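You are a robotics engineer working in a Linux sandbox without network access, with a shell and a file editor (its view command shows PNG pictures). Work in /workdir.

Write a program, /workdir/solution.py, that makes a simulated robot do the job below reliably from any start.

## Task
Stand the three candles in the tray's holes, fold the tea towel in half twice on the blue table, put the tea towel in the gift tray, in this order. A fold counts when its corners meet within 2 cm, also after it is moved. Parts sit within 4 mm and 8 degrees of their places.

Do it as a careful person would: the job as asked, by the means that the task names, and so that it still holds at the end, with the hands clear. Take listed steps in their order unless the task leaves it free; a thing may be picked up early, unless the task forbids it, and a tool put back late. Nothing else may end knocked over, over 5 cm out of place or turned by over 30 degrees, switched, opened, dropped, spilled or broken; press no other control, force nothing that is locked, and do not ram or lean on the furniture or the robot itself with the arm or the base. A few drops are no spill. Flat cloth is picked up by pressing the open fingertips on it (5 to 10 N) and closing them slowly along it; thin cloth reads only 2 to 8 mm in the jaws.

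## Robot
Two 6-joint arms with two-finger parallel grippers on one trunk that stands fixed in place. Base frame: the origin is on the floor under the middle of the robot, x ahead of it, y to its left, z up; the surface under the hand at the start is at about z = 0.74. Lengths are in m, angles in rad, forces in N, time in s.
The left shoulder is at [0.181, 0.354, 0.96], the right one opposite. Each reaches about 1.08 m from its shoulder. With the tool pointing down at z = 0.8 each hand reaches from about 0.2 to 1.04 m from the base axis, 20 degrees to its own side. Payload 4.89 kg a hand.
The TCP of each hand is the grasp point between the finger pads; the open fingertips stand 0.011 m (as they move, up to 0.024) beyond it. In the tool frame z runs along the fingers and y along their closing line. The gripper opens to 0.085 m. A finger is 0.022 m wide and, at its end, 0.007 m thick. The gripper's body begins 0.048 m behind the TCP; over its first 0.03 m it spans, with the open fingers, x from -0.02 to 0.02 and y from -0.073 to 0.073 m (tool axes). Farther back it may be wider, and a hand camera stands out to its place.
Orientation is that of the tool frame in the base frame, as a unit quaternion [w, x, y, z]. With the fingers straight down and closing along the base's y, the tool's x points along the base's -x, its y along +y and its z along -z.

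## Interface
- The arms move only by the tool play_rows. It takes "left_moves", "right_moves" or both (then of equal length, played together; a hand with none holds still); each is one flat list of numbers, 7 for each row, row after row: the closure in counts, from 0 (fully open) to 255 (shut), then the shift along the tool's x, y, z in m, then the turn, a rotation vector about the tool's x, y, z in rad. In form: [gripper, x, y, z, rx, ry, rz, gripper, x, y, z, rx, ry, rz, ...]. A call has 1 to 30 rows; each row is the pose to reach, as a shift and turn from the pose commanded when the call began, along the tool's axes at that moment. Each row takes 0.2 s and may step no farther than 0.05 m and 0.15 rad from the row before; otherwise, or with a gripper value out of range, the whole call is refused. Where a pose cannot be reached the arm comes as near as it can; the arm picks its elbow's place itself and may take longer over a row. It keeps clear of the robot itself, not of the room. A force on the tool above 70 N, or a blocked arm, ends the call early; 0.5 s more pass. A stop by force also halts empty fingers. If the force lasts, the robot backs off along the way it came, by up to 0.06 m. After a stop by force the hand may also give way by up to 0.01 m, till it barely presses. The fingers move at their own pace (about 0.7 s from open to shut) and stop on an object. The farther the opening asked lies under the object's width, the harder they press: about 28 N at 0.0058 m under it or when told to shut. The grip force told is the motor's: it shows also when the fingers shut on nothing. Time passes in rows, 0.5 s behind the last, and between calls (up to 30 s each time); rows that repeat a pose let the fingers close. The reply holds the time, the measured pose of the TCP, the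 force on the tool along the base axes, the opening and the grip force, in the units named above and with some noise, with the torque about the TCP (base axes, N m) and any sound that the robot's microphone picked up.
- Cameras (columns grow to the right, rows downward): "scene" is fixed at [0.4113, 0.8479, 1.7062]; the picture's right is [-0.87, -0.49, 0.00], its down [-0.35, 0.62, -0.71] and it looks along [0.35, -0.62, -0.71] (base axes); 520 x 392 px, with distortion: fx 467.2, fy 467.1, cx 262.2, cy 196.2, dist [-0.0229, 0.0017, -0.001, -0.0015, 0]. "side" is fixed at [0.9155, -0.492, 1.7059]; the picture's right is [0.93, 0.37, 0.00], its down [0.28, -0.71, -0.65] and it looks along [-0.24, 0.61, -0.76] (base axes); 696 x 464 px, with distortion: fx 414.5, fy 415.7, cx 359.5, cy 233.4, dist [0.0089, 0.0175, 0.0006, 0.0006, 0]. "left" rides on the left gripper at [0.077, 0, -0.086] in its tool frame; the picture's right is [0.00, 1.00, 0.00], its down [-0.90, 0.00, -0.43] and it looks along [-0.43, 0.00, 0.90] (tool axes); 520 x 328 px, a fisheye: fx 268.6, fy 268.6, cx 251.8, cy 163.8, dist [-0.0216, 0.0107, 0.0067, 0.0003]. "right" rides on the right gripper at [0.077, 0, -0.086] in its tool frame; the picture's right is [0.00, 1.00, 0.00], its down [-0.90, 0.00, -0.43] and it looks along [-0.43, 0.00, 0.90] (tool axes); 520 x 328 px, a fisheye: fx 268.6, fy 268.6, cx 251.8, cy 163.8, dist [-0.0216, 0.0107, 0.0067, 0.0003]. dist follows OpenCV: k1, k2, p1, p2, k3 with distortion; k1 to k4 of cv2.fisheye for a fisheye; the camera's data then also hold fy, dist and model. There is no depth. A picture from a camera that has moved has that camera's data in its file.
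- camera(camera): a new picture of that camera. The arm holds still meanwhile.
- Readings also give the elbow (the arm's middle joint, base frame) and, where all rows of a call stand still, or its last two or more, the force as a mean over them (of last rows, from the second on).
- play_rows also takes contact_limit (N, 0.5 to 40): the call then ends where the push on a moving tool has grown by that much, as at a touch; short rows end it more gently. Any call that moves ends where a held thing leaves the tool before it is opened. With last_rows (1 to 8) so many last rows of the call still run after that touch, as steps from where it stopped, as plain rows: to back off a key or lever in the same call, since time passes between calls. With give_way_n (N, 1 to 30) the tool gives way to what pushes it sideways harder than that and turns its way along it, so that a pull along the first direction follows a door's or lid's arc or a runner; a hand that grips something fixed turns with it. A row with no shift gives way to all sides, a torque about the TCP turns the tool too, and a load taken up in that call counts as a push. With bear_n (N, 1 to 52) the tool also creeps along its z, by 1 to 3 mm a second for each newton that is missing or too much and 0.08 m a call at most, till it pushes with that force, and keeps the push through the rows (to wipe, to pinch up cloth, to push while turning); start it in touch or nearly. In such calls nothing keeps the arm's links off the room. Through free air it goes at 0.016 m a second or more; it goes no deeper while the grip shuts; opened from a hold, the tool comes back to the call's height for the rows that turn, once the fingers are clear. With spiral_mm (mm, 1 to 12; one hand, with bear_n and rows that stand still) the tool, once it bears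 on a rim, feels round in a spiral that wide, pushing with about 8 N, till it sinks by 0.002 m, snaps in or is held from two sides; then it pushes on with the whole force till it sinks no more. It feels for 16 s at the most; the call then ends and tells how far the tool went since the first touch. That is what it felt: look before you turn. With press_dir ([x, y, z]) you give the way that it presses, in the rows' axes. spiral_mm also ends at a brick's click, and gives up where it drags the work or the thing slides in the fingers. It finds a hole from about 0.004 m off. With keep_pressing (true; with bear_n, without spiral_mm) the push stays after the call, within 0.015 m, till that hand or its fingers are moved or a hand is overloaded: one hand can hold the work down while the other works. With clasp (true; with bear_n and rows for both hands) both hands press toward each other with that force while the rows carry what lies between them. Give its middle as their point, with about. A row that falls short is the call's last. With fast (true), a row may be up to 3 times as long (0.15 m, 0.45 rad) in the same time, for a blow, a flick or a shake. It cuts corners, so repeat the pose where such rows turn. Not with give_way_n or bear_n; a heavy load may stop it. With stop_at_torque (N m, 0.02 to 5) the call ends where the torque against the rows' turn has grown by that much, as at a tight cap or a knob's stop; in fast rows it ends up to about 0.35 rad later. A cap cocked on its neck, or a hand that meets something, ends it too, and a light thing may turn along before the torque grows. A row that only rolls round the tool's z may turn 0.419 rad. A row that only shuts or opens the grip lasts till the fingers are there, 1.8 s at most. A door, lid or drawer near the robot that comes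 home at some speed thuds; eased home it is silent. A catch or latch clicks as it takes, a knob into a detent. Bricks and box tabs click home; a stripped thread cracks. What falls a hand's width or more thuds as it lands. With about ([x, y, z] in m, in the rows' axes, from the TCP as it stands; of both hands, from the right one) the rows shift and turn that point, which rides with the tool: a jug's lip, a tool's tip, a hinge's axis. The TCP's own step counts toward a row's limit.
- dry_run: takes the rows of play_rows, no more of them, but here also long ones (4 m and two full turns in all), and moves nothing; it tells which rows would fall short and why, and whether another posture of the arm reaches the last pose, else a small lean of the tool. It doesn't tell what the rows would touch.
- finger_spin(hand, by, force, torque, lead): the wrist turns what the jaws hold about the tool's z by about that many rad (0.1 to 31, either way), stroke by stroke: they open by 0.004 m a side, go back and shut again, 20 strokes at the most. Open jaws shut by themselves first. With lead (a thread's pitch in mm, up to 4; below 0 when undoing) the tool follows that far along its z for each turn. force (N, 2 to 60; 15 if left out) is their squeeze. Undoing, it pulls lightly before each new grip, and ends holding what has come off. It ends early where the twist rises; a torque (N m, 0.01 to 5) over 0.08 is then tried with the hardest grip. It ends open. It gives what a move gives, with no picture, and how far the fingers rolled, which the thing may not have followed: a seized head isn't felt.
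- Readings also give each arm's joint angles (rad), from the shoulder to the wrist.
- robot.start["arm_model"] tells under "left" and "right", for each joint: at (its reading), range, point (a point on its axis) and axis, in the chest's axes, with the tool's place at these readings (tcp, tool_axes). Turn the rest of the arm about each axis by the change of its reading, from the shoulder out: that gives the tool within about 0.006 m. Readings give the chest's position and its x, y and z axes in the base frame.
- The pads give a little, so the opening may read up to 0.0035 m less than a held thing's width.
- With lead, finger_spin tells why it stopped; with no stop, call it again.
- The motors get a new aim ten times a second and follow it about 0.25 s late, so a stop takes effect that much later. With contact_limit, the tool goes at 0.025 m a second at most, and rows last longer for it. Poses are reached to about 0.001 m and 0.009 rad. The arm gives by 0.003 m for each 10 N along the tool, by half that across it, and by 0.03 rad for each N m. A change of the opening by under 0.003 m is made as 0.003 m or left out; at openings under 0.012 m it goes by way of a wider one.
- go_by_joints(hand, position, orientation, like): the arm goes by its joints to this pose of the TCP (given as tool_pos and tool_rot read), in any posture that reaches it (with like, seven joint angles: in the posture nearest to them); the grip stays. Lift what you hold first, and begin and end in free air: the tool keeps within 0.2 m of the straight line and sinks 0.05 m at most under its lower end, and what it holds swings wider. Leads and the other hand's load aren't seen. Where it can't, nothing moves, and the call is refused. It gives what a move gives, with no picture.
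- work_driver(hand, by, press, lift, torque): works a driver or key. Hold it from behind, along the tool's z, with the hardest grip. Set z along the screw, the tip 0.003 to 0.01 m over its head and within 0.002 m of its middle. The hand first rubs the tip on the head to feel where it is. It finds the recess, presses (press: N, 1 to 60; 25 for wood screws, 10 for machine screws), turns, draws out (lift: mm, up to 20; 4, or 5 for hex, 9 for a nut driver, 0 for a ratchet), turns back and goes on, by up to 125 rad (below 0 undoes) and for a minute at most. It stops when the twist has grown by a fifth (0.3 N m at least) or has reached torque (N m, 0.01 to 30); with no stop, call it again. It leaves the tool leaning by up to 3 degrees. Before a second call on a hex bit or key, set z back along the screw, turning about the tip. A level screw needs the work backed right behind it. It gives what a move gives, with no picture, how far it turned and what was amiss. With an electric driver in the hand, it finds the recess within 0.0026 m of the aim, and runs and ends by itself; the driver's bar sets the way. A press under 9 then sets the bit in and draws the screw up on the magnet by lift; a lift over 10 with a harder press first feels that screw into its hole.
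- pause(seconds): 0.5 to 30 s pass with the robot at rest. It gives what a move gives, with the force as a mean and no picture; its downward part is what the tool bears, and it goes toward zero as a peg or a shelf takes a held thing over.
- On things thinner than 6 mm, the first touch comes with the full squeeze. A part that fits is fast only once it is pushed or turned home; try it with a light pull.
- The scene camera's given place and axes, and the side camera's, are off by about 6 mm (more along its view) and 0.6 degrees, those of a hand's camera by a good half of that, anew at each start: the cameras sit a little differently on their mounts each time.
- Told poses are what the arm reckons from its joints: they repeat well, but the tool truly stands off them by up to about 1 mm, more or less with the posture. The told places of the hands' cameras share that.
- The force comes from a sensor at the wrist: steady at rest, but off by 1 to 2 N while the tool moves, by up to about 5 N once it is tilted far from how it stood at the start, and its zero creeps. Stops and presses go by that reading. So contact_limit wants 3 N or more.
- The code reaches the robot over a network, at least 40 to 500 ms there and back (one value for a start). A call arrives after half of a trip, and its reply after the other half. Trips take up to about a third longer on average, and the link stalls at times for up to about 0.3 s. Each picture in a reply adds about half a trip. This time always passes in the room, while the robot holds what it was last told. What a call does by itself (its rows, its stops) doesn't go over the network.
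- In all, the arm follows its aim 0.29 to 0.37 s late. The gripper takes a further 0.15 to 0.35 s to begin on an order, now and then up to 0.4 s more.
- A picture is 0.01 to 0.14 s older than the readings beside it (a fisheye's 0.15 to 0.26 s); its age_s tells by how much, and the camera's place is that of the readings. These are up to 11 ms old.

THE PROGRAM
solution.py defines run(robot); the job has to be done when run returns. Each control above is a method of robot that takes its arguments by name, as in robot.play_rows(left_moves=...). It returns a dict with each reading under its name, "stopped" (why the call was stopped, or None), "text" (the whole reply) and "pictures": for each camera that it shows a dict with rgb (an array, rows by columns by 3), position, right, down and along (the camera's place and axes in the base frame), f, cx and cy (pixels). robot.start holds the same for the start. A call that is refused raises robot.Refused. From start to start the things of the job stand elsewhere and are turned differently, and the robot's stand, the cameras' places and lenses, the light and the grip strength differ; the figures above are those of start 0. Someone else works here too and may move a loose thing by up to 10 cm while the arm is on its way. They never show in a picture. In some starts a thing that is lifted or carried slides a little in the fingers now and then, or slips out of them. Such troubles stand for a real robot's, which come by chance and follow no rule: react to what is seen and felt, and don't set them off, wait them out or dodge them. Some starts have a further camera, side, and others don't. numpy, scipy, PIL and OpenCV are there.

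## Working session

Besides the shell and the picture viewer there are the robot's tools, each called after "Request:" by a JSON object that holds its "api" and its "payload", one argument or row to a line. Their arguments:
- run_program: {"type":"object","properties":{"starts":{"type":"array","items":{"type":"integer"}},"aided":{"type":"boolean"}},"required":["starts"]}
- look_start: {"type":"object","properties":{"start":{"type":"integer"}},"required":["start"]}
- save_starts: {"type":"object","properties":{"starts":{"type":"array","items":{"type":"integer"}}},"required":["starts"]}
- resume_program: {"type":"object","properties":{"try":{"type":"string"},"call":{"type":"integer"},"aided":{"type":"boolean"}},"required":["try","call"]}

Start 0 reads:
clock: 0.0
left_tool_pos: [0.3571, 0.6827, 1.0792]
left_tool_rot: [0.0, 0.0, 1.0, 0.0]
left_wrist_force: [0.0, 0.0, 0.0]
left_moment: [0.0, 0.0, 0.0]
left_grip_width: 0.0853
left_grip_force: 0.1
left_joint angles: [-1.068, -0.276, 0.0, 1.969, 1.691, 1.571, -1.07]
left_elbow: [0.0101, 0.3149, 1.369]
right_tool_pos: [0.6594, -0.1137, 0.9892]
right_tool_rot: [0.0, 0.0, 1.0, 0.0]
right_wrist_force: [0.0, 0.0, 0.0]
right_moment: [0.0, 0.0, 0.0]
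right_grip_width: 0.0853
right_grip_force: 0.1
right_joint angles: [0.272, 0.447, 0.0, 1.414, 1.862, 1.571, 0.272]
right_elbow: [0.235, -0.3641, 1.3429]
chest position: [-0.0, 0.0001, 0.9601]
chest axes: [[1.0, 0.0, 0.0], [0.0, 1.0, 0.0], [0.0, 0.0, 1.0]]
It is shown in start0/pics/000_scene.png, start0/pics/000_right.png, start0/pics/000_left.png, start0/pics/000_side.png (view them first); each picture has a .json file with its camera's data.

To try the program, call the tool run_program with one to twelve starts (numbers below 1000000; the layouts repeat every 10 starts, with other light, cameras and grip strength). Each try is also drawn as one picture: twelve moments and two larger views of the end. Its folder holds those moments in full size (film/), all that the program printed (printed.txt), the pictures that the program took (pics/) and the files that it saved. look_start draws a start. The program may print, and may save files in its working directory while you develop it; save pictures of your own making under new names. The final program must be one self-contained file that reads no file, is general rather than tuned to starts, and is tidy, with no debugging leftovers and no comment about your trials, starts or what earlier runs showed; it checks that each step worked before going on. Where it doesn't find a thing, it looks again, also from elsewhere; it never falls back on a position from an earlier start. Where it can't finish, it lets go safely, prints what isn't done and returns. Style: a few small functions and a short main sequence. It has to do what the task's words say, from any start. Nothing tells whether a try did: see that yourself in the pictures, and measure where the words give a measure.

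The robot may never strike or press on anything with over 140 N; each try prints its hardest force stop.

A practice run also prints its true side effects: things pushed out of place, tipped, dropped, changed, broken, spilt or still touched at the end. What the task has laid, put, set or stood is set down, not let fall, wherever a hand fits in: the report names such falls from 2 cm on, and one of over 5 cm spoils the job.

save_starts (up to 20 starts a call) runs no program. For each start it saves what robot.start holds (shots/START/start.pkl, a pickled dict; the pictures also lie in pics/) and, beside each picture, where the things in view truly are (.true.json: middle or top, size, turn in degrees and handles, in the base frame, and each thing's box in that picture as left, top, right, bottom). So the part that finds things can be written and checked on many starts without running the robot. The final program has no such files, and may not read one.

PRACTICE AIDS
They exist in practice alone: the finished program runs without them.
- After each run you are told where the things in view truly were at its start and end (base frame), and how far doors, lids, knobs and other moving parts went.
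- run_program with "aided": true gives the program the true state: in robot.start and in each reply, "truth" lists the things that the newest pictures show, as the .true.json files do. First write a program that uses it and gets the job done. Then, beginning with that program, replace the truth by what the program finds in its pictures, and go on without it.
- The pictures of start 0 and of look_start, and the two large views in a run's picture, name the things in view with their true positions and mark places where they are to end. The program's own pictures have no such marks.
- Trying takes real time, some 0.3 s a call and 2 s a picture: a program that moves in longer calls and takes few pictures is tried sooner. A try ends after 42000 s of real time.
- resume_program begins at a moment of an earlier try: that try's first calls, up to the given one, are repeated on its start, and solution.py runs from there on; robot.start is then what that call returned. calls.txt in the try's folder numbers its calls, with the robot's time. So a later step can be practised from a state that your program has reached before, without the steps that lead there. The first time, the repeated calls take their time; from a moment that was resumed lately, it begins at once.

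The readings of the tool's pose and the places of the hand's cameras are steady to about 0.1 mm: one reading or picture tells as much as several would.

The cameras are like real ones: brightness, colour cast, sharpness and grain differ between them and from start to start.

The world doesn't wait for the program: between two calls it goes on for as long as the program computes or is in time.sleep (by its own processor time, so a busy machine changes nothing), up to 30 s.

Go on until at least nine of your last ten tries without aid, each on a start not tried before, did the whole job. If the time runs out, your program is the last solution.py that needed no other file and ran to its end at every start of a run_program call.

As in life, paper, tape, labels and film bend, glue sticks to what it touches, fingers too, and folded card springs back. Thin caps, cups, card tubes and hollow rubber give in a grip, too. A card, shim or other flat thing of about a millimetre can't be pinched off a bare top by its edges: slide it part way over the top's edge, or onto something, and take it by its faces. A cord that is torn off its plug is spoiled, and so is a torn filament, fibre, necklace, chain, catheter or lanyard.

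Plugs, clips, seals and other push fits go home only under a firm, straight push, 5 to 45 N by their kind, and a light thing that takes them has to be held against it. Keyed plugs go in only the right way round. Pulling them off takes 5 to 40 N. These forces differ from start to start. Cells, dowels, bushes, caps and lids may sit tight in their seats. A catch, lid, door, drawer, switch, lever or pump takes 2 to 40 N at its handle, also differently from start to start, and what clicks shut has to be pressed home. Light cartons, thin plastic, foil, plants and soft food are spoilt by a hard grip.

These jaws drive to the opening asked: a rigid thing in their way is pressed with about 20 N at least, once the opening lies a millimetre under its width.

```bash
cd /workdir; ls -laR . | head -50; for f in start0/pics/*.json; do echo $f; cat $f; echo; done; nproc; free -g; python3 -c "import cv2, numpy, scipy; print(cv2.__version__, numpy.__version__, scipy.__version__)"
```

```text
.:
total 16
drwxr-xr-x  4 agent agent 4096 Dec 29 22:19 .
drwxr-xr-x 22 root  root  4096 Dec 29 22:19 ..
drwxr-xr-x  2 agent agent 4096 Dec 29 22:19 pics
drwxr-xr-x  3 agent agent 4096 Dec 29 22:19 start0

./pics:
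total 8
drwxr-xr-x 2 agent agent 4096 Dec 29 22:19 .
drwxr-xr-x 4 agent agent 4096 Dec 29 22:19 ..

./start0:
total 12
drwxr-xr-x 3 agent agent 4096 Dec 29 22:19 .
drwxr-xr-x 4 agent agent 4096 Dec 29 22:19 ..
drwxr-xr-x 2 agent agent 4096 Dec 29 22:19 pics

./start0/pics:
total 1312
drwxr-xr-x 2 agent agent   4096 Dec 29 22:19 .
drwxr-xr-x 3 agent agent   4096 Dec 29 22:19 ..
-rw-r--r-- 1 agent agent    272 Jan  1  1970 000_left.json
-rw-r--r-- 1 agent agent 264619 Jan  1  1970 000_left.png
-rw-r--r-- 1 agent agent    273 Jan  1  1970 000_right.json
-rw-r--r-- 1 agent agent 252462 Jan  1  1970 000_right.png
-rw-r--r-- 1 agent agent    277 Jan  1  1970 000_scene.json
-rw-r--r-- 1 agent agent 320894 Jan  1  1970 000_scene.png
-rw-r--r-- 1 agent agent    274 Jan  1  1970 000_side.json
-rw-r--r-- 1 agent agent 474674 Jan  1  1970 000_side.png
start0/pics/000_left.json
{"position": [0.2798, 0.6835, 1.1651], "right": [-0.0003, 1.0, -0.0016], "down": [0.9023, 0.001, 0.4312], "along": [0.4312, -0.0013, -0.9023], "f": 268.6, "cx": 251.8, "cy": 163.8, "fy": 268.6, "dist": [-0.0216, 0.0107, 0.0067, 0.0003], "model": "fisheye", "age_s": 0.229}
start0/pics/000_right.json
{"position": [0.5829, -0.1124, 1.0748], "right": [-0.0005, 1.0, -0.0008], "down": [0.9017, 0.0008, 0.4324], "along": [0.4324, -0.0005, -0.9017], "f": 268.6, "cx": 251.8, "cy": 163.8, "fy": 268.6, "dist": [-0.0216, 0.0107, 0.0067, 0.0003], "model": "fisheye", "age_s": 0.17}
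start0/pics/000_scene.json
{"position": [0.4113, 0.8479, 1.7062], "right": [-0.8724, -0.4889, 0.0], "down": [-0.346, 0.6174, -0.7065], "along": [0.3454, -0.6163, -0.7078], "f": 467.2, "cx": 262.2, "cy": 196.2, "fy": 467.1, "dist": [-0.0229, 0.0017, -0.001, -0.0015, 0], "model": "radial", "age_s": 0.023}
start0/pics/000_side.json
{"position": [0.9155, -0.492, 1.7059], "right": [0.9307, 0.3657, 0.0], "down": [0.2777, -0.7068, -0.6506], "along": [-0.2379, 0.6055, -0.7594], "f": 414.5, "cx": 359.5, "cy": 233.4, "fy": 415.7, "dist": [0.0089, 0.0175, 0.0006, 0.0006, 0], "model": "radial", "age_s": 0.028}
2
               total        used        free      shared  buff/cache   available
Mem:               3           0           3           0           0           3
Swap:              0           0           0
4.12.0 2.3.5 1.16.1
```

View /workdir/start0/pics/000_scene.png

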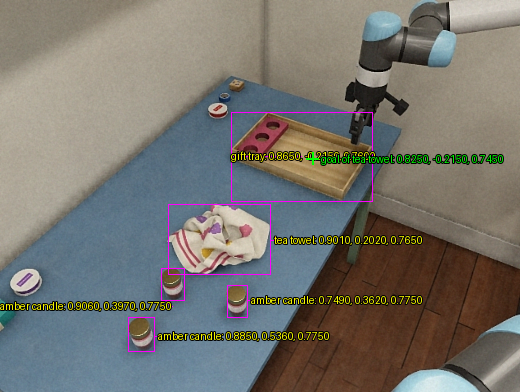

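View /workdir/start0/pics/000_right.png

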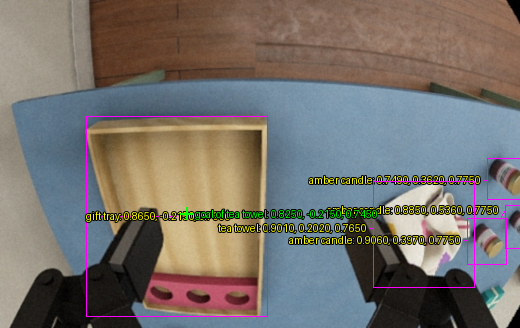

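View /workdir/start0/pics/000_left.png

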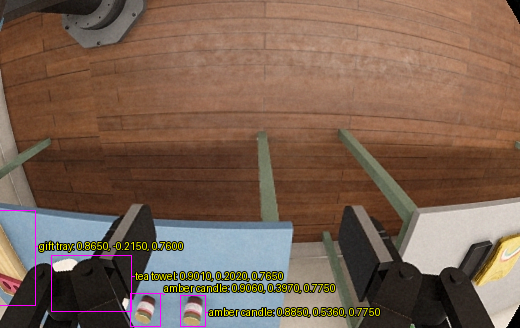

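View /workdir/start0/pics/000_side.png

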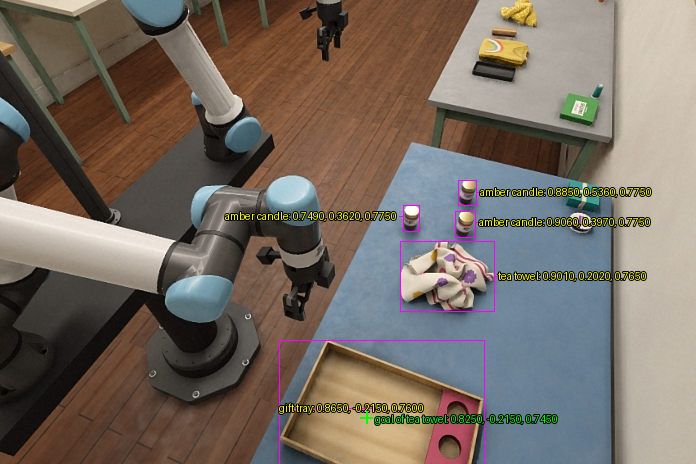

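Request:
{"api": "save_starts", "payload": {
  "starts": [0,1,2,3,4,5,6,7,8,9,10,11,12,13,14,15,16,17,18,19]
}}

```text
shots/0: start.pkl, pics/000_scene.true.json, pics/000_right.true.json, pics/000_left.true.json, pics/000_side.true.json
shots/1: start.pkl, pics/000_scene.true.json, pics/000_right.true.json, pics/000_left.true.json, pics/000_side.true.json
shots/2: start.pkl, pics/000_scene.true.json, pics/000_right.true.json, pics/000_left.true.json, pics/000_side.true.json
shots/3: start.pkl, pics/000_scene.true.json, pics/000_right.true.json, pics/000_left.true.json, pics/000_side.true.json
shots/4: start.pkl, pics/000_scene.true.json, pics/000_right.true.json, pics/000_left.true.json, pics/000_side.true.json
shots/5: start.pkl, pics/000_scene.true.json, pics/000_right.true.json, pics/000_left.true.json, pics/000_side.true.json
shots/6: start.pkl, pics/000_scene.true.json, pics/000_right.true.json, pics/000_left.true.json, pics/000_side.true.json
shots/7: start.pkl, pics/000_scene.true.json, pics/000_right.true.json, pics/000_left.true.json, pics/000_side.true.json
shots/8: start.pkl, pics/000_scene.true.json, pics/000_right.true.json, pics/000_left.true.json, pics/000_side.true.json
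shots/9: start.pkl, pics/000_scene.true.json, pics/000_right.true.json, pics/000_left.true.json, pics/000_side.true.json
shots/10: start.pkl, pics/000_scene.true.json, pics/000_right.true.json, pics/000_left.true.json, pics/000_side.true.json
shots/11: start.pkl, pics/000_scene.true.json, pics/000_right.true.json, pics/000_left.true.json, pics/000_side.true.json
shots/12: start.pkl, pics/000_scene.true.json, pics/000_right.true.json, pics/000_left.true.json, pics/000_side.true.json
shots/13: start.pkl, pics/000_scene.true.json, pics/000_right.true.json, pics/000_left.true.json, pics/000_side.true.json
shots/14: start.pkl, pics/000_scene.true.json, pics/000_right.true.json, pics/000_left.true.json, pics/000_side.true.json
shots/15: start.pkl, pics/000_scene.true.json, pics/000_right.true.json, pics/000_left.true.json, pics/000_side.true.json
shots/16: start.pkl, pics/000_scene.true.json, pics/000_right.true.json, pics/000_left.true.json, pics/000_side.true.json
shots/17: start.pkl, pics/000_scene.true.json, pics/000_right.true.json, pics/000_left.true.json, pics/000_side.true.json
shots/18: start.pkl, pics/000_scene.true.json, pics/000_right.true.json, pics/000_left.true.json, pics/000_side.true.json
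shots/19: start.pkl, pics/000_scene.true.json, pics/000_right.true.json, pics/000_left.true.json, pics/000_side.true.json
```

```bash
cd /workdir; ls shots/0 shots/0/pics; cat shots/0/pics/000_scene.true.json; python3 -c "
import pickle, pprint
d=pickle.load(open('shots/0/start.pkl','rb'))
for k,v in d.items():
    if k=='pictures':
        for c,p in v.items(): print(c,{a:(b if a!='rgb' else b.shape) for a,b in p.items()})
    else: print(k, repr(v))
"
python3 -c "
from PIL import Image
import numpy as np
for g in range(2):
  W=Image.new('RGB',(520*3,392*2+0))
  for i in range(5):
    W.paste(Image.open(f'shots/{g*5+i}/pics/000_scene.png'),(520*(i%3),392*(i//3)))
  W.paste(Image.open(f'shots/{10+g*5}/pics/000_scene.png'),(520*2,392))
  W.save(f'pics/m{g}.png')
"; pip list 2>/dev/null
```

```text
shots/0:
pics
start.pkl

shots/0/pics:
000_left.json
000_left.png
000_left.true.json
000_right.json
000_right.png
000_right.true.json
000_scene.json
000_scene.png
000_scene.true.json
000_side.json
000_side.png
000_side.true.json
{"time_s": 0.0, "things": [{"name": "amber candle", "centre": [0.885, 0.536, 0.775], "size": [0.044, 0.044, 0.071], "yaw": 33.0, "tilt": 0, "foot_top_z": [0.74, 0.811], "box": [128, 317, 154, 351]}, {"name": "amber candle", "centre": [0.749, 0.362, 0.775], "size": [0.044, 0.044, 0.071], "yaw": -16.0, "tilt": 0, "foot_top_z": [0.74, 0.811], "box": [227, 285, 247, 317]}, {"name": "amber candle", "centre": [0.906, 0.397, 0.775], "size": [0.044, 0.044, 0.071], "yaw": 48.0, "tilt": 0, "foot_top_z": [0.74, 0.811], "box": [161, 268, 184, 300]}, {"name": "tea towel", "centre": [0.901, 0.202, 0.765], "corners": [[0.783, 0.162, 0.741], [0.926, 0.108, 0.741], [1.019, 0.278, 0.741], [0.897, 0.334, 0.755]], "top_z": 0.822, "own_corners": [[1.019, 0.278, 0.741], [0.942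, 0.158, 0.741], [0.789, 0.153, 0.741], [0.863, 0.262, 0.792]], "lies_open": 0.23, "box": [168, 204, 270, 274]}, {"name": "blue table", "top": [0.98, 0.12, 0.74], "size": [1.28, 0.68], "yaw": -90.0}, {"name": "gift tray", "top": [0.825, -0.215, 0.745], "size": [0.224, 0.288], "yaw": -90.0}, {"name": "gift tray", "centre": [0.865, -0.215, 0.76], "size": [0.236, 0.38, 0.04], "yaw": -90.0, "tilt": 0, "foot_top_z": [0.74, 0.78], "box": [231, 112, 372, 201]}]}stopped None
text 'clock: 0.0\nleft_tool_pos: [0.3571, 0.6827, 1.0792]\nleft_tool_rot: [0.0, 0.0, 1.0, 0.0]\nleft_wrist_force: [0.0, 0.0, 0.0]\nleft_moment: [0.0, 0.0, 0.0]\nleft_grip_width: 0.0853\nleft_grip_force: 0.1\nleft_joint angles: [-1.068, -0.276, 0.0, 1.969, 1.691, 1.571, -1.07]\nleft_elbow: [0.0101, 0.3149, 1.369]\nright_tool_pos: [0.6594, -0.1137, 0.9892]\nright_tool_rot: [0.0, 0.0, 1.0, 0.0]\nright_wrist_force: [0.0, 0.0, 0.0]\nright_moment: [0.0, 0.0, 0.0]\nright_grip_width: 0.0853\nright_grip_force: 0.1\nright_joint angles: [0.272, 0.447, 0.0, 1.414, 1.862, 1.571, 0.272]\nright_elbow: [0.235, -0.3641, 1.3429]\nchest position: [-0.0, 0.0001, 0.9601]\nchest axes: [[1.0, 0.0, 0.0], [0.0, 1.0, 0.0], [0.0, 0.0, 1.0]]'
clock 0.0
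left_tool_pos [0.3571, 0.6827, 1.0792]
left_tool_rot [0.0, 0.0, 1.0, 0.0]
left_wrist_force [0.0, 0.0, 0.0]
left_moment [0.0, 0.0, 0.0]
left_grip_width 0.0853
left_grip_force 0.1
left_joint angles [-1.068, -0.276, 0.0, 1.969, 1.691, 1.571, -1.07]
left_elbow [0.0101, 0.3149, 1.369]
right_tool_pos [0.6594, -0.1137, 0.9892]
right_tool_rot [0.0, 0.0, 1.0, 0.0]
right_wrist_force [0.0, 0.0, 0.0]
right_moment [0.0, 0.0, 0.0]
right_grip_width 0.0853
right_grip_force 0.1
right_joint angles [0.272, 0.447, 0.0, 1.414, 1.862, 1.571, 0.272]
right_elbow [0.235, -0.3641, 1.3429]
chest position [-0.0, 0.0001, 0.9601]
chest axes [[1.0, 0.0, 0.0], [0.0, 1.0, 0.0], [0.0, 0.0, 1.0]]
scene {'position': array([0.4113, 0.8479, 1.7062]), 'right': array([-0.8724, -0.4889,  0.    ]), 'down': array([-0.346 ,  0.6174, -0.7065]), 'along': array([ 0.3454, -0.6163, -0.7078]), 'f': 467.2, 'cx': 262.2, 'cy': 196.2, 'fy': 467.1, 'dist': array([-0.0229,  0.0017, -0.001 , -0.0015,  0.    ]), 'model': 'radial', 'age_s': 0.023, 'rgb': (392, 520, 3)}
right {'position': array([ 0.5829, -0.1124,  1.0748]), 'right': array([-5.e-04,  1.e+00, -8.e-04]), 'down': array([9.017e-01, 8.000e-04, 4.324e-01]), 'along': array([ 4.324e-01, -5.000e-04, -9.017e-01]), 'f': 268.6, 'cx': 251.8, 'cy': 163.8, 'fy': 268.6, 'dist': array([-0.0216,  0.0107,  0.0067,  0.0003]), 'model': 'fisheye', 'age_s': 0.17, 'rgb': (328, 520, 3)}
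left {'position': array([0.2798, 0.6835, 1.1651]), 'right': array([-3.0e-04,  1.0e+00, -1.6e-03]), 'down': array([0.9023, 0.001 , 0.4312]), 'along': array([ 0.4312, -0.0013, -0.9023]), 'f': 268.6, 'cx': 251.8, 'cy': 163.8, 'fy': 268.6, 'dist': array([-0.0216,  0.0107,  0.0067,  0.0003]), 'model': 'fisheye', 'age_s': 0.229, 'rgb': (328, 520, 3)}
side {'position': array([ 0.9155, -0.492 ,  1.7059]), 'right': array([0.9307, 0.3657, 0.    ]), 'down': array([ 0.2777, -0.7068, -0.6506]), 'along': array([-0.2379,  0.6055, -0.7594]), 'f': 414.5, 'cx': 359.5, 'cy': 233.4, 'fy': 415.7, 'dist': array([0.0089, 0.0175, 0.0006, 0.0006, 0.    ]), 'model': 'radial', 'age_s': 0.028, 'rgb': (464, 696, 3)}
arm_model {'left': {'at': [-1.06849, -0.27541, 0.0, 1.96803, 1.69192, 1.57115, -1.06919], 'range': [[-2.96706, 2.96706], [-1.65806, 1.95477], [0.0, 0.0], [0.03491, 2.86234], [-1.15192, 4.76475], [-2.96706, 2.96706], [-3.05433, 3.05433]], 'point': [[0.06, 0.42, 0.0], [0.181, 0.3536, 0.0], [0.181, 0.3536, 0.0], [0.0105, 0.3153, 0.409], [0.1978, 0.6564, 0.3613], [0.3091, 0.5952, 0.3613], [0.3572, 0.6828, 0.2613]], 'axis': [[0.0, 0.0, -1.0], [-0.8765, 0.4814, 0.0], [0.0, 0.0, 0.0], [-0.8765, 0.4814, 0.0], [0.8765, -0.4814, 0.0], [0.4814, 0.8765, -0.0007], [0.0006, 0.0004, 1.0]], 'slides': [False, False, False, False, False, False, False], 'tcp': [0.3571, 0.6828, 0.1192], 'tool_axes': [[-1.0, 0.0007, 0.0006], [0.0007, 1.0, -0.0004], [-0.0006, -0.0004, -1.0]]}, 'right': {'at': [0.27157, 0.44733, 0.0, 1.41354, 1.86174, 1.57062, 0.2721], 'range': [[-2.96706, 2.96706], [-1.65806, 1.95477], [0.0, 0.0], [0.03491, 2.86234], [-1.15192, 4.76475], [-2.96706, 2.96706], [-3.05433, 3.05433]], 'point': [[0.06, -0.42, 0.0], [0.023, -0.2871, 0.0], [0.023, -0.2871, 0.0], [0.2352, -0.3639, 0.3832], [0.5971, -0.2632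, 0.2711], [0.563, -0.1408, 0.2711], [0.6594, -0.114, 0.1711]], 'axis': [[0.0, 0.0, 1.0], [-0.2683, 0.9633, 0.0], [0.0, 0.0, 0.0], [-0.2683, 0.9633, 0.0], [0.2683, -0.9633, 0.0], [-0.9633, -0.2683, -0.0008], [0.0008, 0.0003, -1.0]], 'slides': [False, False, False, False, False, False, False], 'tcp': [0.6595, -0.1139, 0.0291], 'tool_axes': [[-1.0, 0.0004, -0.0008], [0.0004, 1.0, 0.0003], [0.0008, 0.0003, -1.0]]}}
```

View /workdir/pics/m0.png

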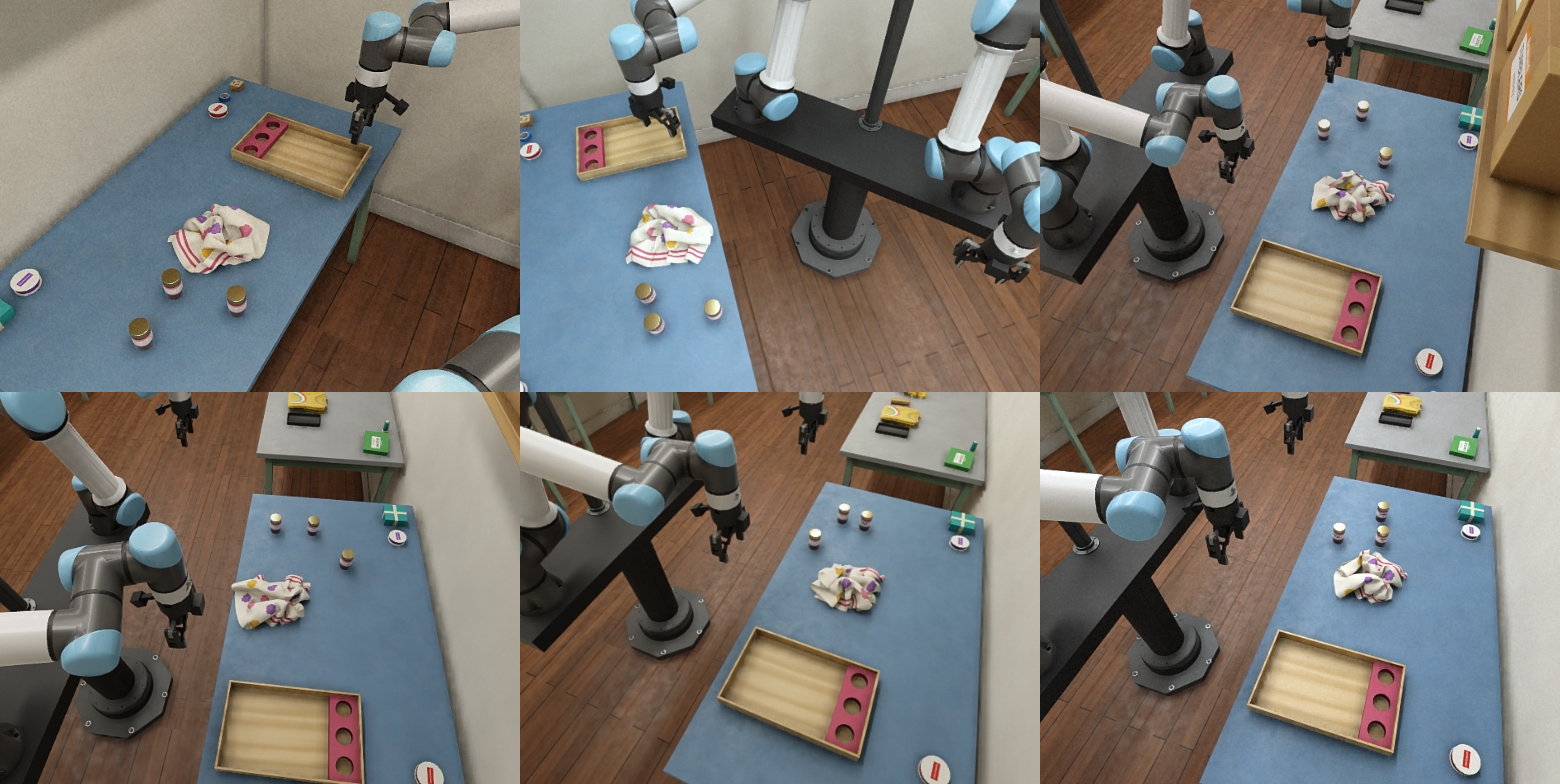

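View /workdir/pics/m1.png

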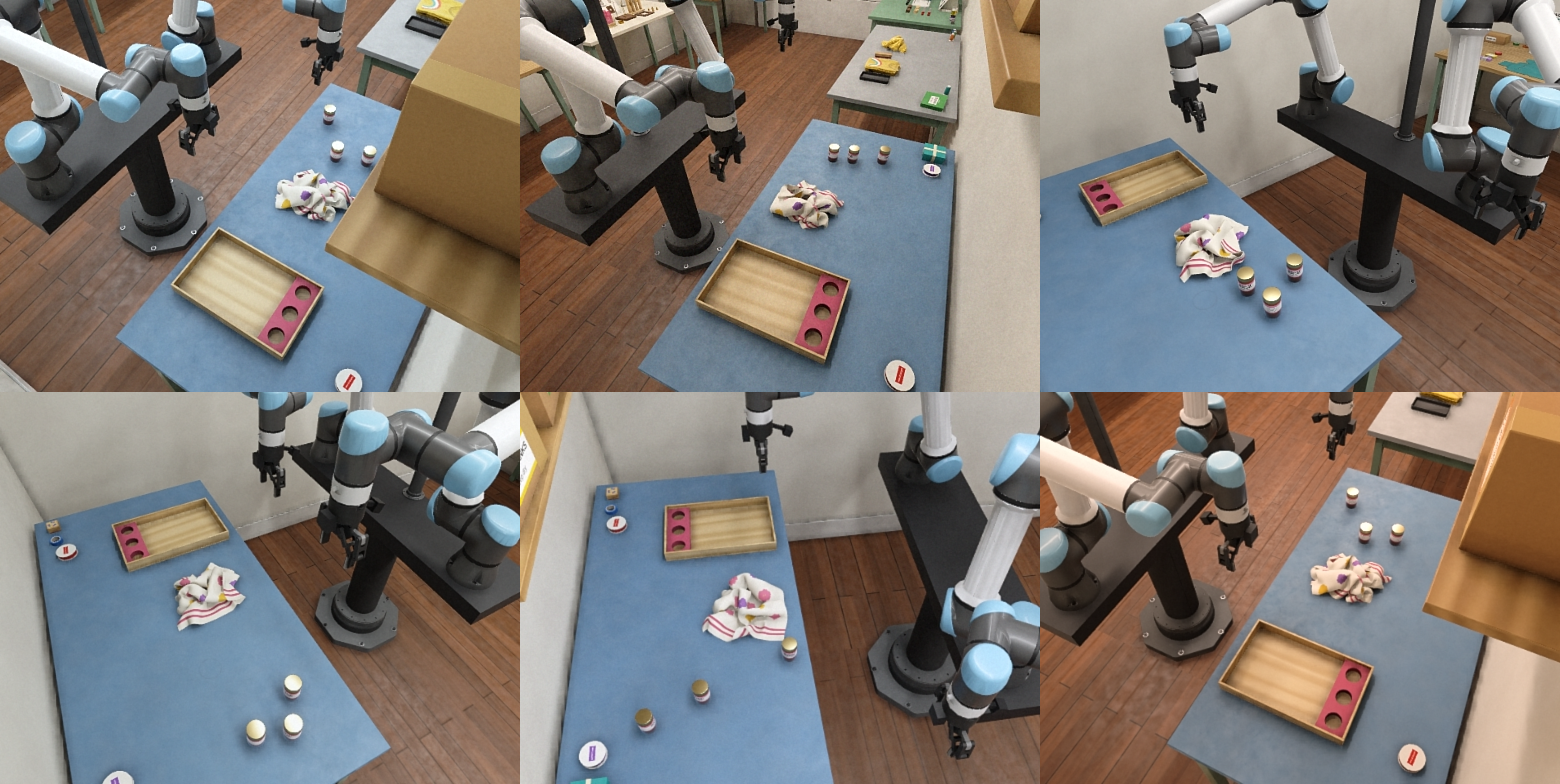

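```bash
cd /workdir; which python3 gcc g++ cc; python3 --version; python3 -c "
import importlib.metadata as m
print([ (d.metadata['Name'],d.version) for d in m.distributions()])"; python3 -c "
from PIL import Image
import os
print([s for s in range(20) if os.path.exists(f'shots/{s}/pics/000_side.png')])
W=Image.new('RGB',(1600,1200))
im=Image.open('shots/0/pics/000_scene.png').crop((150,180,290,320)).resize((800,800),Image.LANCZOS);W.paste(im,(0,0))
im=Image.open('shots/0/pics/000_side.png').crop((380,175,520,315)).resize((800,800),Image.LANCZOS);W.paste(im,(800,0))
W.paste(Image.open('shots/2/pics/000_left.png'),(0,800));W.paste(Image.open('shots/2/pics/000_right.png'),(520,800));W.paste(Image.open('shots/4/pics/000_right.png'),(1040,800))
W.save('pics/m2.png')
"
```

```text
/bin/python3
Python 3.13.15
[('opencv-python-headless', '4.12.0.88'), ('PyOpenGL', '3.1.10'), ('scipy', '1.16.1'), ('pillow', '12.3.0'), ('fsspec', '2024.12.0'), ('numpy', '2.3.5'), ('absl-py', '2.2.2'), ('glfw', '2.10.0'), ('mujoco', '3.10.0'), ('etils', '1.12.0'), ('typing_extensions', '4.15.0'), ('importlib_resources', '6.4.4'), ('zipp', '3.21.0')]
[0, 1, 2, 3, 4, 5, 6, 7, 8, 9, 10, 11, 12, 13, 14, 15, 16, 17, 18, 19]which: no gcc in (/usr/local/sbin:/usr/local/bin:/usr/sbin:/usr/bin:/sbin:/bin)
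which: no g++ in (/usr/local/sbin:/usr/local/bin:/usr/sbin:/usr/bin:/sbin:/bin)
which: no cc in (/usr/local/sbin:/usr/local/bin:/usr/sbin:/usr/bin:/sbin:/bin)
```

View /workdir/pics/m2.png

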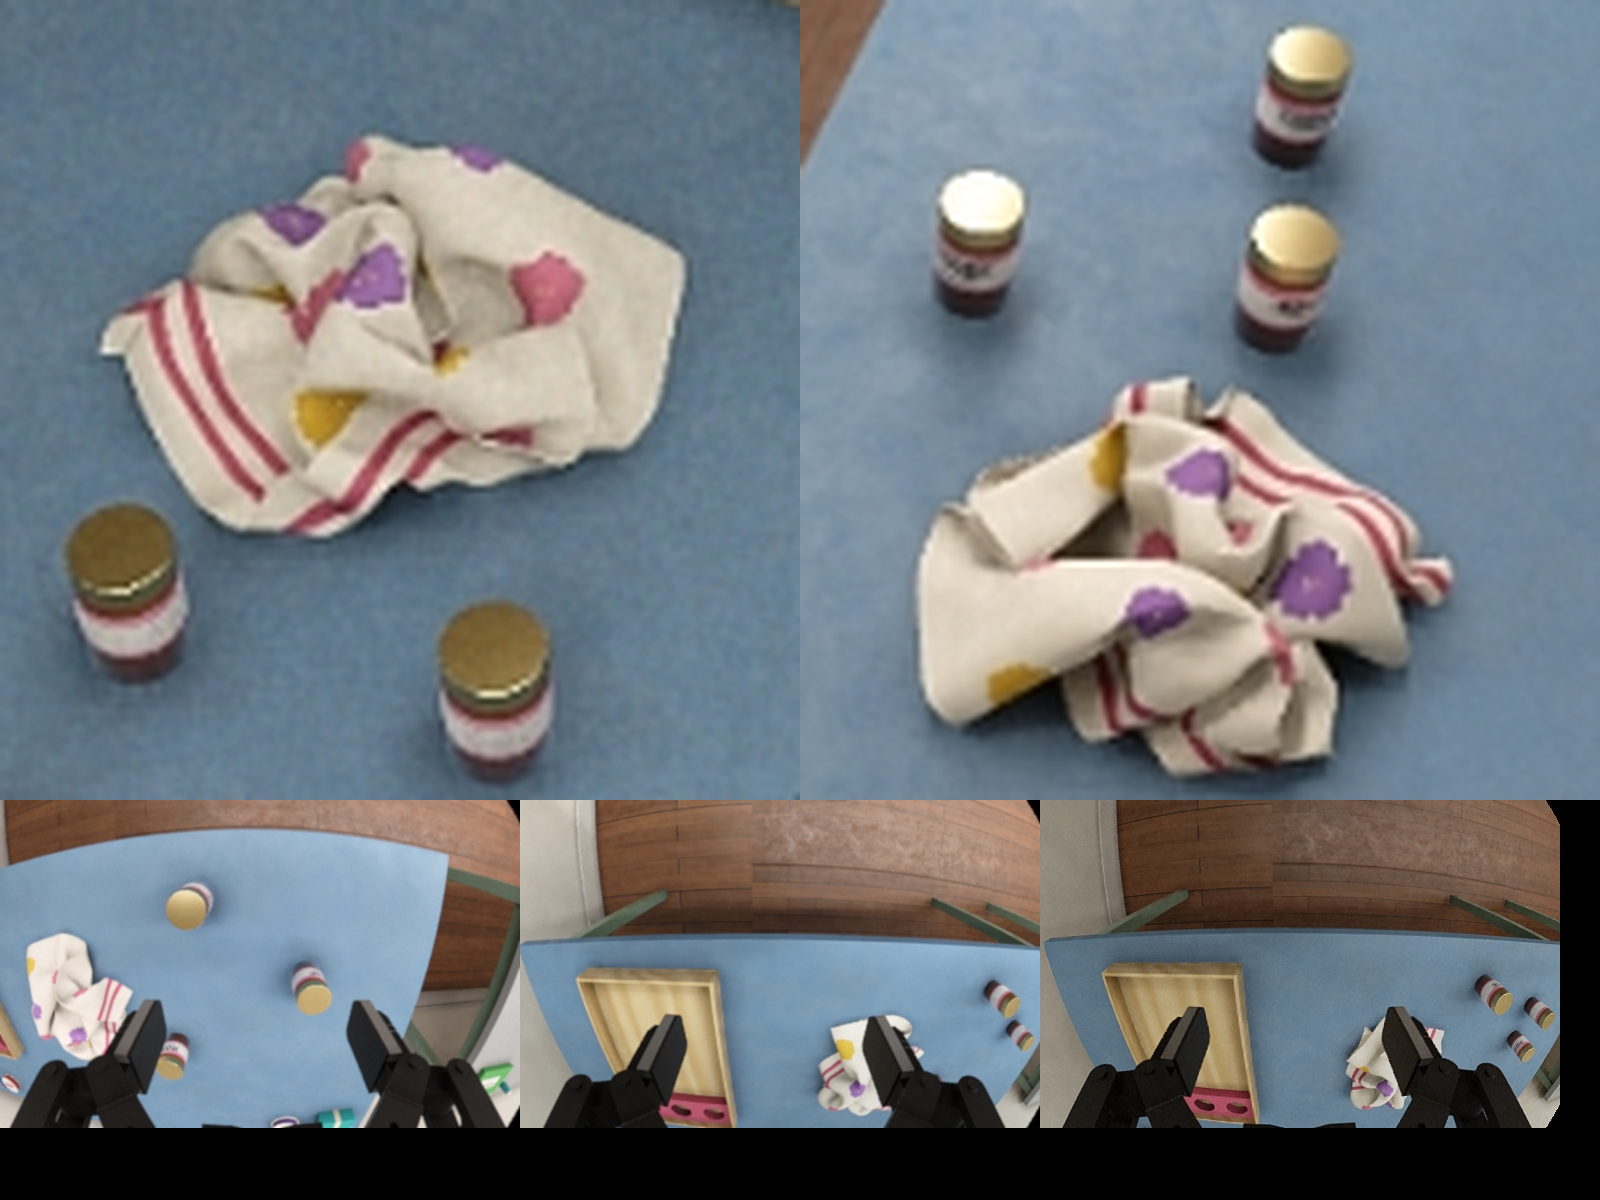

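Request:
{"api": "look_start", "payload": {
  "start": 1
}}

```text
clock: 0.0
left_tool_pos: [0.4526, 0.4255, 1.0087]
left_tool_rot: [0.0, 0.0, 1.0, 0.0]
left_wrist_force: [0.0, 0.0, 0.0]
left_moment: [0.0, 0.0, 0.0]
left_grip_width: 0.0853
left_grip_force: 0.0
left_joint angles: [-0.363, -0.246, 0.0, 2.131, 1.885, 1.571, -0.363]
left_elbow: [-0.034, 0.3769, 1.3718]
right_tool_pos: [0.461, -0.4806, 1.0407]
right_tool_rot: [0.0, -0.001, 1.0, 0.0]
right_wrist_force: [0.0, 0.0, 0.0]
right_moment: [0.0, 0.0, 0.0]
right_grip_width: 0.0853
right_grip_force: 0.2
right_joint angles: [-0.487, -0.234, 0.0, 2.039, 1.803, 1.571, -0.489]
right_elbow: [-0.0241, -0.368, 1.373]
chest position: [0.0, -0.0001, 0.9599]
chest axes: [[1.0, 0.0, 0.0], [0.0, 1.0, 0.0], [0.0, 0.0, 1.0]]
pictures: runs/002_start1/pics/000_scene.png, runs/002_start1/pics/000_right.png, runs/002_start1/pics/000_left.png, runs/002_start1/pics/000_side.png
```

```bash
cd /workdir; cat > kin_check.py <<'E'
import pickle, numpy as np
np.set_printoptions(precision=4,suppress=True)
for s in (0,1,4):
  d=pickle.load(open(f'shots/{s}/start.pkl','rb'))
  for h in ('left','right'):
    m=d['arm_model'][h]; P=np.array(m['point']);A=np.array(m['axis']);n=A[1]
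    fl=lambda v:v-n*(v@n)
    print(h,'upper',np.linalg.norm(fl(P[3]-P[1])),'fore',np.linalg.norm(fl(P[4]-P[3])),'lat',(P[5]-P[0])@n,(P[1]-P[0])@n,(P[3]-P[0])@n,(P[4]-P[0])@n,'w',(P[6]-P[5])@A[5],'tool',np.linalg.norm(np.array(m['tcp'])-P[5]-((P[6]-P[5])@A[5])*A[5]), 'n',n,'a',A[5],'q',m['at'])
E
python3 kin_check.py; ls runs runs/*
```

```text
left upper 0.42503603869257095 fore 0.3920532981934081 lat -0.13399487 -0.13802145999999996 -0.007015829999999985 -0.006978739999999994 w 0.10000674000000002 tool 0.2420300441285989 n [-0.8765  0.4814  0.    ] a [ 0.4814  0.8765 -0.0007] q [-1.06849, -0.27541, 0.0, 1.96803, 1.69192, 1.57115, -1.06919]
right upper 0.42500528481963035 fore 0.3920184960746527 lat 0.13399846000000004 0.13794966999999997 0.0070349699999999885 0.006941510000000039 w -0.09997256000000006 tool 0.24208007010600305 n [-0.2683  0.9633  0.    ] a [-0.9633 -0.2683 -0.0008] q [0.27157, 0.44733, 0.0, 1.41354, 1.86174, 1.57062, 0.2721]
left upper 0.42502638562156053 fore 0.3920309097075917 lat -0.13403141 -0.13795806000000002 -0.0070344700000000105 -0.006958089999999963 w 0.09994409999999998 tool 0.24204008577451638 n [-0.3544  0.9351  0.    ] a [ 0.9351  0.3544 -0.0006] q [-0.36216, -0.24609, 0.0, 2.13122, 1.88443, 1.5708, -0.36303]
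right upper 0.42498237732158783 fore 0.39196888170387933 lat 0.13402750999999996 0.13804994 0.007012719999999966 0.006936719999999951 w -0.10001734000000005 tool 0.2420200848349686 n [0.4679 0.8838 0.    ] a [-0.8838  0.4679  0.0008] q [-0.48695, -0.23405, 0.0, 2.0382, 1.80327, 1.5708, -0.48887]
left upper 0.42499992435715395 fore 0.3920255454403362 lat -0.13395200000000002 -0.1379935 -0.006971999999999984 -0.007013499999999994 w 0.10005205000000002 tool 0.24205003088209556 n [-0.1    0.995  0.   ] a [0.995  0.1    0.0005] q [-0.10018, 0.27, 0.0, 1.51058, 1.78111, 1.57062, -0.10001]
right upper 0.42501887516955283 fore 0.3919833031402122 lat 0.13406678 0.1380305 0.007046390000000007 0.007038689999999971 w -0.10000166000000006 tool 0.242100353756644 n [-0.1905  0.9817  0.    ] a [-0.9817 -0.1905 -0.001 ] q [0.19164, 0.33074, 0.0, 1.5324, 1.86401, 1.57202, 0.19234]
runs:
002_start1

runs/002_start1:
pics
```

```bash
cd /workdir; cat > rig.py <<'E'
import time, pickle
import cv2
import numpy as np
from scipy.spatial.transform import Rotation
np.set_printoptions(precision=4, suppress=True)
HANDS = ("left", "right")
UP = np.array([0, 0, 1.0])

def attitude(yaw, tilt=0.0):
    return Rotation.from_euler("ZY", [yaw, np.pi - tilt]).as_matrix()

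def turn_between(a, b):
    return Rotation.from_matrix(a.T @ b).as_rotvec()

class Rig:
    def __init__(self, robot):
        self.robot, self.last = robot, robot.start
        self.aim = {h: self.pose(h) for h in HANDS}
        self.grip = {h: (0 if self.last[h+"_grip_width"] > 0.083 else 255 if self.last[h+"_grip_force"] > 10 else 255*(1-self.last[h+"_grip_width"]/0.085)) for h in HANDS}
        self.truth = robot.start.get("truth")
        self.n = 0
        self.t0 = time.time()

    def pose(self, hand):
        w, x, y, z = self.last[hand + "_tool_rot"]
        return np.array(self.last[hand + "_tool_pos"]), Rotation.from_quat([x, y, z, w]).as_matrix()

    def play(self, paths, **options):
        rows = {}
        for hand, path in paths.items():
            p0, r0 = self.aim[hand]
            rows[hand + "_moves"] = [float(v) for p, r, g in path for v in (int(round(g)), *(r0.T @ (p - p0)), *turn_between(r0, r))]
        self.last = self.robot.play_rows(**rows, **options)
        self.n += 1
        for hand, path in paths.items():
            self.aim[hand] = self.pose(hand) if self.last["stopped"] or options else path[-1][:2]
            self.grip[hand] = path[-1][2]
        if self.last.get("truth"): self.truth = self.last["truth"]
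        return self.last["stopped"]

    def move(self, speed=0.2, **goals):
        """goals: hand -> list of (p, R) way points"""
        opts = goals.pop("opts", {})
        goals = {h: g if isinstance(g, list) else [g] for h, g in goals.items()}
        paths = {h: [] for h in goals}
        at = {h: self.aim[h] for h in goals}
        for k in range(max(len(g) for g in goals.values())):
            to = {h: g[min(k, len(g) - 1)] for h, g in goals.items()}
            to = {h: (np.array(p, float), at[h][1] if r is None else r) for h, (p, r) in to.items()}
            n = max(int(np.ceil(max(np.linalg.norm(to[h][0] - at[h][0]) / (0.2 * speed), np.linalg.norm(turn_between(at[h][1], to[h][1])) / 0.14, 1e-6))) for h in goals)
            for h in goals:
                w = turn_between(at[h][1], to[h][1])
                paths[h] += [(at[h][0] + (to[h][0] - at[h][0]) * i / n, at[h][1] @ Rotation.from_rotvec(w * i / n).as_matrix(), self.grip[h]) for i in range(1, n + 1)]
            at = to
        n = len(next(iter(paths.values())))
        for i in range(0, n, 30):
            why = self.play({h: p[i:i + 30] for h, p in paths.items()}, **opts)
            if why:
                self.log("STOPPED " + str(why))
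                return why

    def jaws(self, rows=1, opts={}, **widths):
        paths = {}
        for h, w in widths.items():
            g = 255 * (1 - w / 0.085)
            paths[h] = [(*self.aim[h], self.grip[h] + (g - self.grip[h]) * (i + 1) / rows) for i in range(rows)]
        return self.play(paths, **opts)

    def look(self, cam):
        r = self.robot.camera(camera=cam)
        self.last = r
        if r.get("truth"): self.truth = r["truth"]
        return r["pictures"][cam]

    def thing(self, name):
        t = self.truth
        t = t["things"] if isinstance(t, dict) else t
        return [x for x in t if x["name"] == name]

    def log(self, msg=""):
        l = self.last
        print(f"[{time.time()-self.t0:6.1f}s clk {l['clock']:.1f}] {msg}", *(f"{h[0]}:{np.array(l[h+'_tool_pos'])} w={l[h+'_grip_width']:.4f} F={np.round(l[h+'_wrist_force'],1)}" for h in HANDS), flush=True)
E
cat > solution.py <<'E'
from rig import *
def run(robot):
    rig = Rig(robot)
    print(robot.start["truth"])
    tw = rig.thing("tea towel")[0]
    c = np.array(tw["centre"])
    rig.move(right=([0.5,-0.35,1.1], attitude(0)), left=([c[0]-0.06, c[1], 1.0], attitude(0)))
    print(rig.last["text"], list(rig.last["pictures"]))
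    rig.log("over")
    rig.look("left"); rig.log("look")
    k = np.array(tw["own_corners"][2])
    d = c[:2]-k[:2]; d/=np.linalg.norm(d)
    p = k[:2]+0.015*d
    R = attitude(np.arctan2(d[1],d[0]))
    rig.move(left=([*p,0.86],R)); rig.jaws(left=0.04)
    rig.look("left")
    rig.move(left=([*p,0.775],R)); rig.log("low")
    rig.move(left=([*p,0.745],R), opts=dict(contact_limit=4)); rig.log("touch"); print(rig.last["text"])
    rig.look("left")
    rig.jaws(left=0, rows=10, opts=dict(bear_n=7)); rig.log("pinch"); print(rig.last["text"])
    rig.look("left")
    rig.move(left=([*p,0.85],R), speed=0.1); rig.log("up")
    rig.look("left")
    rig.move(left=([0.78,0.15,1.32],R), speed=0.15); rig.log("up")
    rig.look("scene"); rig.log(); print(rig.thing("tea towel"))
    rig.look("side"); rig.log()
    rig.look("left"); rig.log()
    robot.pause(seconds=2)
    rig.look("right"); rig.log(); print(rig.thing("tea towel"))
E
```

```text
(no output)
```

Request:
{"api": "run_program", "payload": {
  "starts": [8],
  "aided": true
}}

```text
start 8: the program crashed; ended at 0 s after 0 calls; force stops 0; side effects: none; picture: runs/003_start8/film.png
truly, at the start (base frame, m): amber candle middle [0.829, 0.578, 0.775], turned 94.0 degrees; amber candle middle [0.913, 0.55, 0.775], turned 41.0 degrees; amber candle middle [0.778, 0.49, 0.775], turned 105.0 degrees; tea towel middle [0.855, 0.067, 0.762], its own corners [[0.979, 0.164, 0.741], [0.894, 0.039, 0.741], [0.728, 0.017, 0.741], [0.807, 0.142, 0.768]], 23% lying open; blue table top [0.98, 0.07, 0.74], turned -90.0 degrees; gift tray top [0.825, -0.265, 0.745], turned -90.0 degrees
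truly, at the end (base frame, m): amber candle middle [0.829, 0.578, 0.775], turned 94.0 degrees; amber candle middle [0.913, 0.55, 0.775], turned 41.0 degrees; amber candle middle [0.778, 0.49, 0.775], turned 105.0 degrees; tea towel middle [0.855, 0.067, 0.762], its own corners [[0.979, 0.164, 0.741], [0.894, 0.039, 0.741], [0.728, 0.017, 0.741], [0.807, 0.142, 0.768]], 23% lying open; blue table top [0.98, 0.07, 0.74], turned -90.0 degrees; gift tray top [0.825, -0.265, 0.745], turned -90.0 degrees
Traceback (most recent call last):
  File "solution.py", line 1, in <module>
    from rig import *
ModuleNotFoundError: No module named 'rig'
```

```bash
ls /workdir/runs/*
```

```text
/workdir/runs/002_start1:
pics

/workdir/runs/003_start8:
film
film.png
pics
printed.txt
solution.py
```

```bash
cd /workdir; tail -n +2 solution.py > exp.py; cat rig.py exp.py > solution.py
```

```text
(no output)
```

Request:
{"api": "run_program", "payload": {
  "starts": [8],
  "aided": true
}}

```text
start 8: the program crashed; ended at 5 s after 2 calls; force stops 0; side effects: none; picture: runs/004_start8/film.png
truly, at the start (base frame, m): amber candle middle [0.829, 0.578, 0.775], turned 94.0 degrees; amber candle middle [0.913, 0.55, 0.775], turned 41.0 degrees; amber candle middle [0.778, 0.49, 0.775], turned 105.0 degrees; tea towel middle [0.855, 0.067, 0.762], its own corners [[0.979, 0.164, 0.741], [0.894, 0.039, 0.741], [0.728, 0.017, 0.741], [0.807, 0.142, 0.768]], 23% lying open; blue table top [0.98, 0.07, 0.74], turned -90.0 degrees; gift tray top [0.825, -0.265, 0.745], turned -90.0 degrees
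truly, at the end (base frame, m): amber candle middle [0.829, 0.578, 0.775], turned 94.0 degrees; amber candle middle [0.913, 0.55, 0.775], turned 41.0 degrees; amber candle middle [0.778, 0.49, 0.775], turned 105.0 degrees; tea towel middle [0.855, 0.067, 0.762], its own corners [[0.979, 0.164, 0.741], [0.894, 0.039, 0.741], [0.728, 0.017, 0.741], [0.807, 0.142, 0.768]], 23% lying open; blue table top [0.98, 0.07, 0.74], turned -90.0 degrees; gift tray top [0.825, -0.265, 0.745], turned -90.0 degrees; gift tray middle [0.865, -0.265, 0.76], turned -90.0 degrees
44, 0.044, 0.071], 'yaw': 94.0, 'tilt': 0, 'foot_top_z': [0.74, 0.811]}, {'name': 'amber candle', 'centre': [0.913, 0.55, 0.775], 'size': [0.044, 0.044, 0.071], 'yaw': 41.0, 'tilt': 0, 'foot_top_z': [0.74, 0.811]}, {'name': 'amber candle', 'centre': [0.778, 0.49, 0.775], 'size': [0.044, 0.044, 0.071], 'yaw': 105.0, 'tilt': 0, 'foot_top_z': [0.74, 0.811]}, {'name': 'tea towel', 'centre': [0.855, 0.067, 0.762], 'corners': [[0.728, 0.017, 0.741], [0.9, -0.025, 0.741], [0.979, 0.164, 0.741], [0.744, 0.138, 0.747]], 'top_z': 0.813, 'own_corners': [[0.979, 0.164, 0.741], [0.894, 0.039, 0.741], [0.728, 0.017, 0.741], [0.807, 0.142, 0.768]], 'lies_open': 0.23}, {'name': 'blue table', 'top': [0.98, 0.07, 0.74], 'size': [1.28, 0.68], 'yaw': -90.0}, {'name': 'gift tray', 'top': [0.825, -0.265, 0.745], 'size': [0.224, 0.288], 'yaw': -90.0}]
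clock: 3.6
left_tool_pos: [0.7951, 0.0677, 1.0013]
left_tool_rot: [0.0, 0.0, 1.0, 0.0]
left_wrist_force: [0.1, -0.2, 0.1]
left_moment: [0.02, 0.03, -0.02]
left_grip_width: 0.0853
left_grip_force: 0.0
left_joint angles: [0.281, 0.826, 0.0, 0.759, 1.583, 1.571, 0.283]
left_elbow: [0.3579, 0.327, 1.2482]
right_tool_pos: [0.4995, -0.3501, 1.0999]
right_tool_rot: [0.0, 0.0, 1.0, 0.0]
right_wrist_force: [-0.3, -0.5, 0.1]
right_moment: [0.07, -0.03, 0.0]
right_grip_width: 0.0853
right_grip_force: 0.1
right_joint angles: [-0.148, -0.155, 0.0, 1.822, 1.669, 1.571, -0.148]
right_elbow: [-0.0039, -0.4029, 1.38]
left joints allow a turn about the tool's z of: [3.316, -2.618]
right joints allow a turn about the tool's z of: [3.142, -2.793]
chest position: [0.0001, -0.0001, 0.96]
chest axes: [[1.0, 0.0, 0.0], [0.0, 1.0, 0.0], [0.0, 0.0, 1.0]] []
[   9.7s clk 3.6] over l:[0.7951 0.0677 1.0013] w=0.0853 F=[ 0.1 -0.2  0.1] r:[ 0.4995 -0.3501  1.0999] w=0.0853 F=[-0.3 -0.5  0.1]
Traceback (most recent call last):
  File "solution.py", line 91, in run
    rig.look("left"); rig.log("look")
                      ~~~~~~~^^^^^^^^
  File "solution.py", line 82, in log
    print(f"[{time.time()-self.t0:6.1f}s clk {l['clock']:.1f}] {msg}", *(f"{h[0]}:{np.array(l[h+'_tool_pos'])} w={l[h+'_grip_width']:.4f} F={np.round(l[h+'_wrist_force'],1)}" for h in HANDS), flush=True)
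                                              ~^^^^^^^^^
KeyError: 'clock'
```

```bash
cd /workdir/runs; d=$(ls -d * | tail -1); ls $d $d/*/; cat $d/calls.txt | cut -c1-200
```

```text
004_start8:
calls.txt
film
film.png
pics
printed.txt
solution.py

004_start8/film/:
00_0s.png
01_0s.png
02_0s.png
03_0s.png
04_0s.png
05_0s.png
06_5s.png
07_5s.png
08_5s.png
09_5s.png
10_5s.png
11_5s.png

004_start8/pics/:
000_left.json
000_left.png
000_right.json
000_right.png
000_scene.json
000_scene.png
000_side.json
000_side.png
002_left.json
002_left.png
1 3.6 s play_rows
2 4.2 s camera
```

```bash
cd /workdir; sed -i '/^        self.last = r$/d' rig.py; cat rig.py exp.py > solution.py
```

```text
(no output)
```

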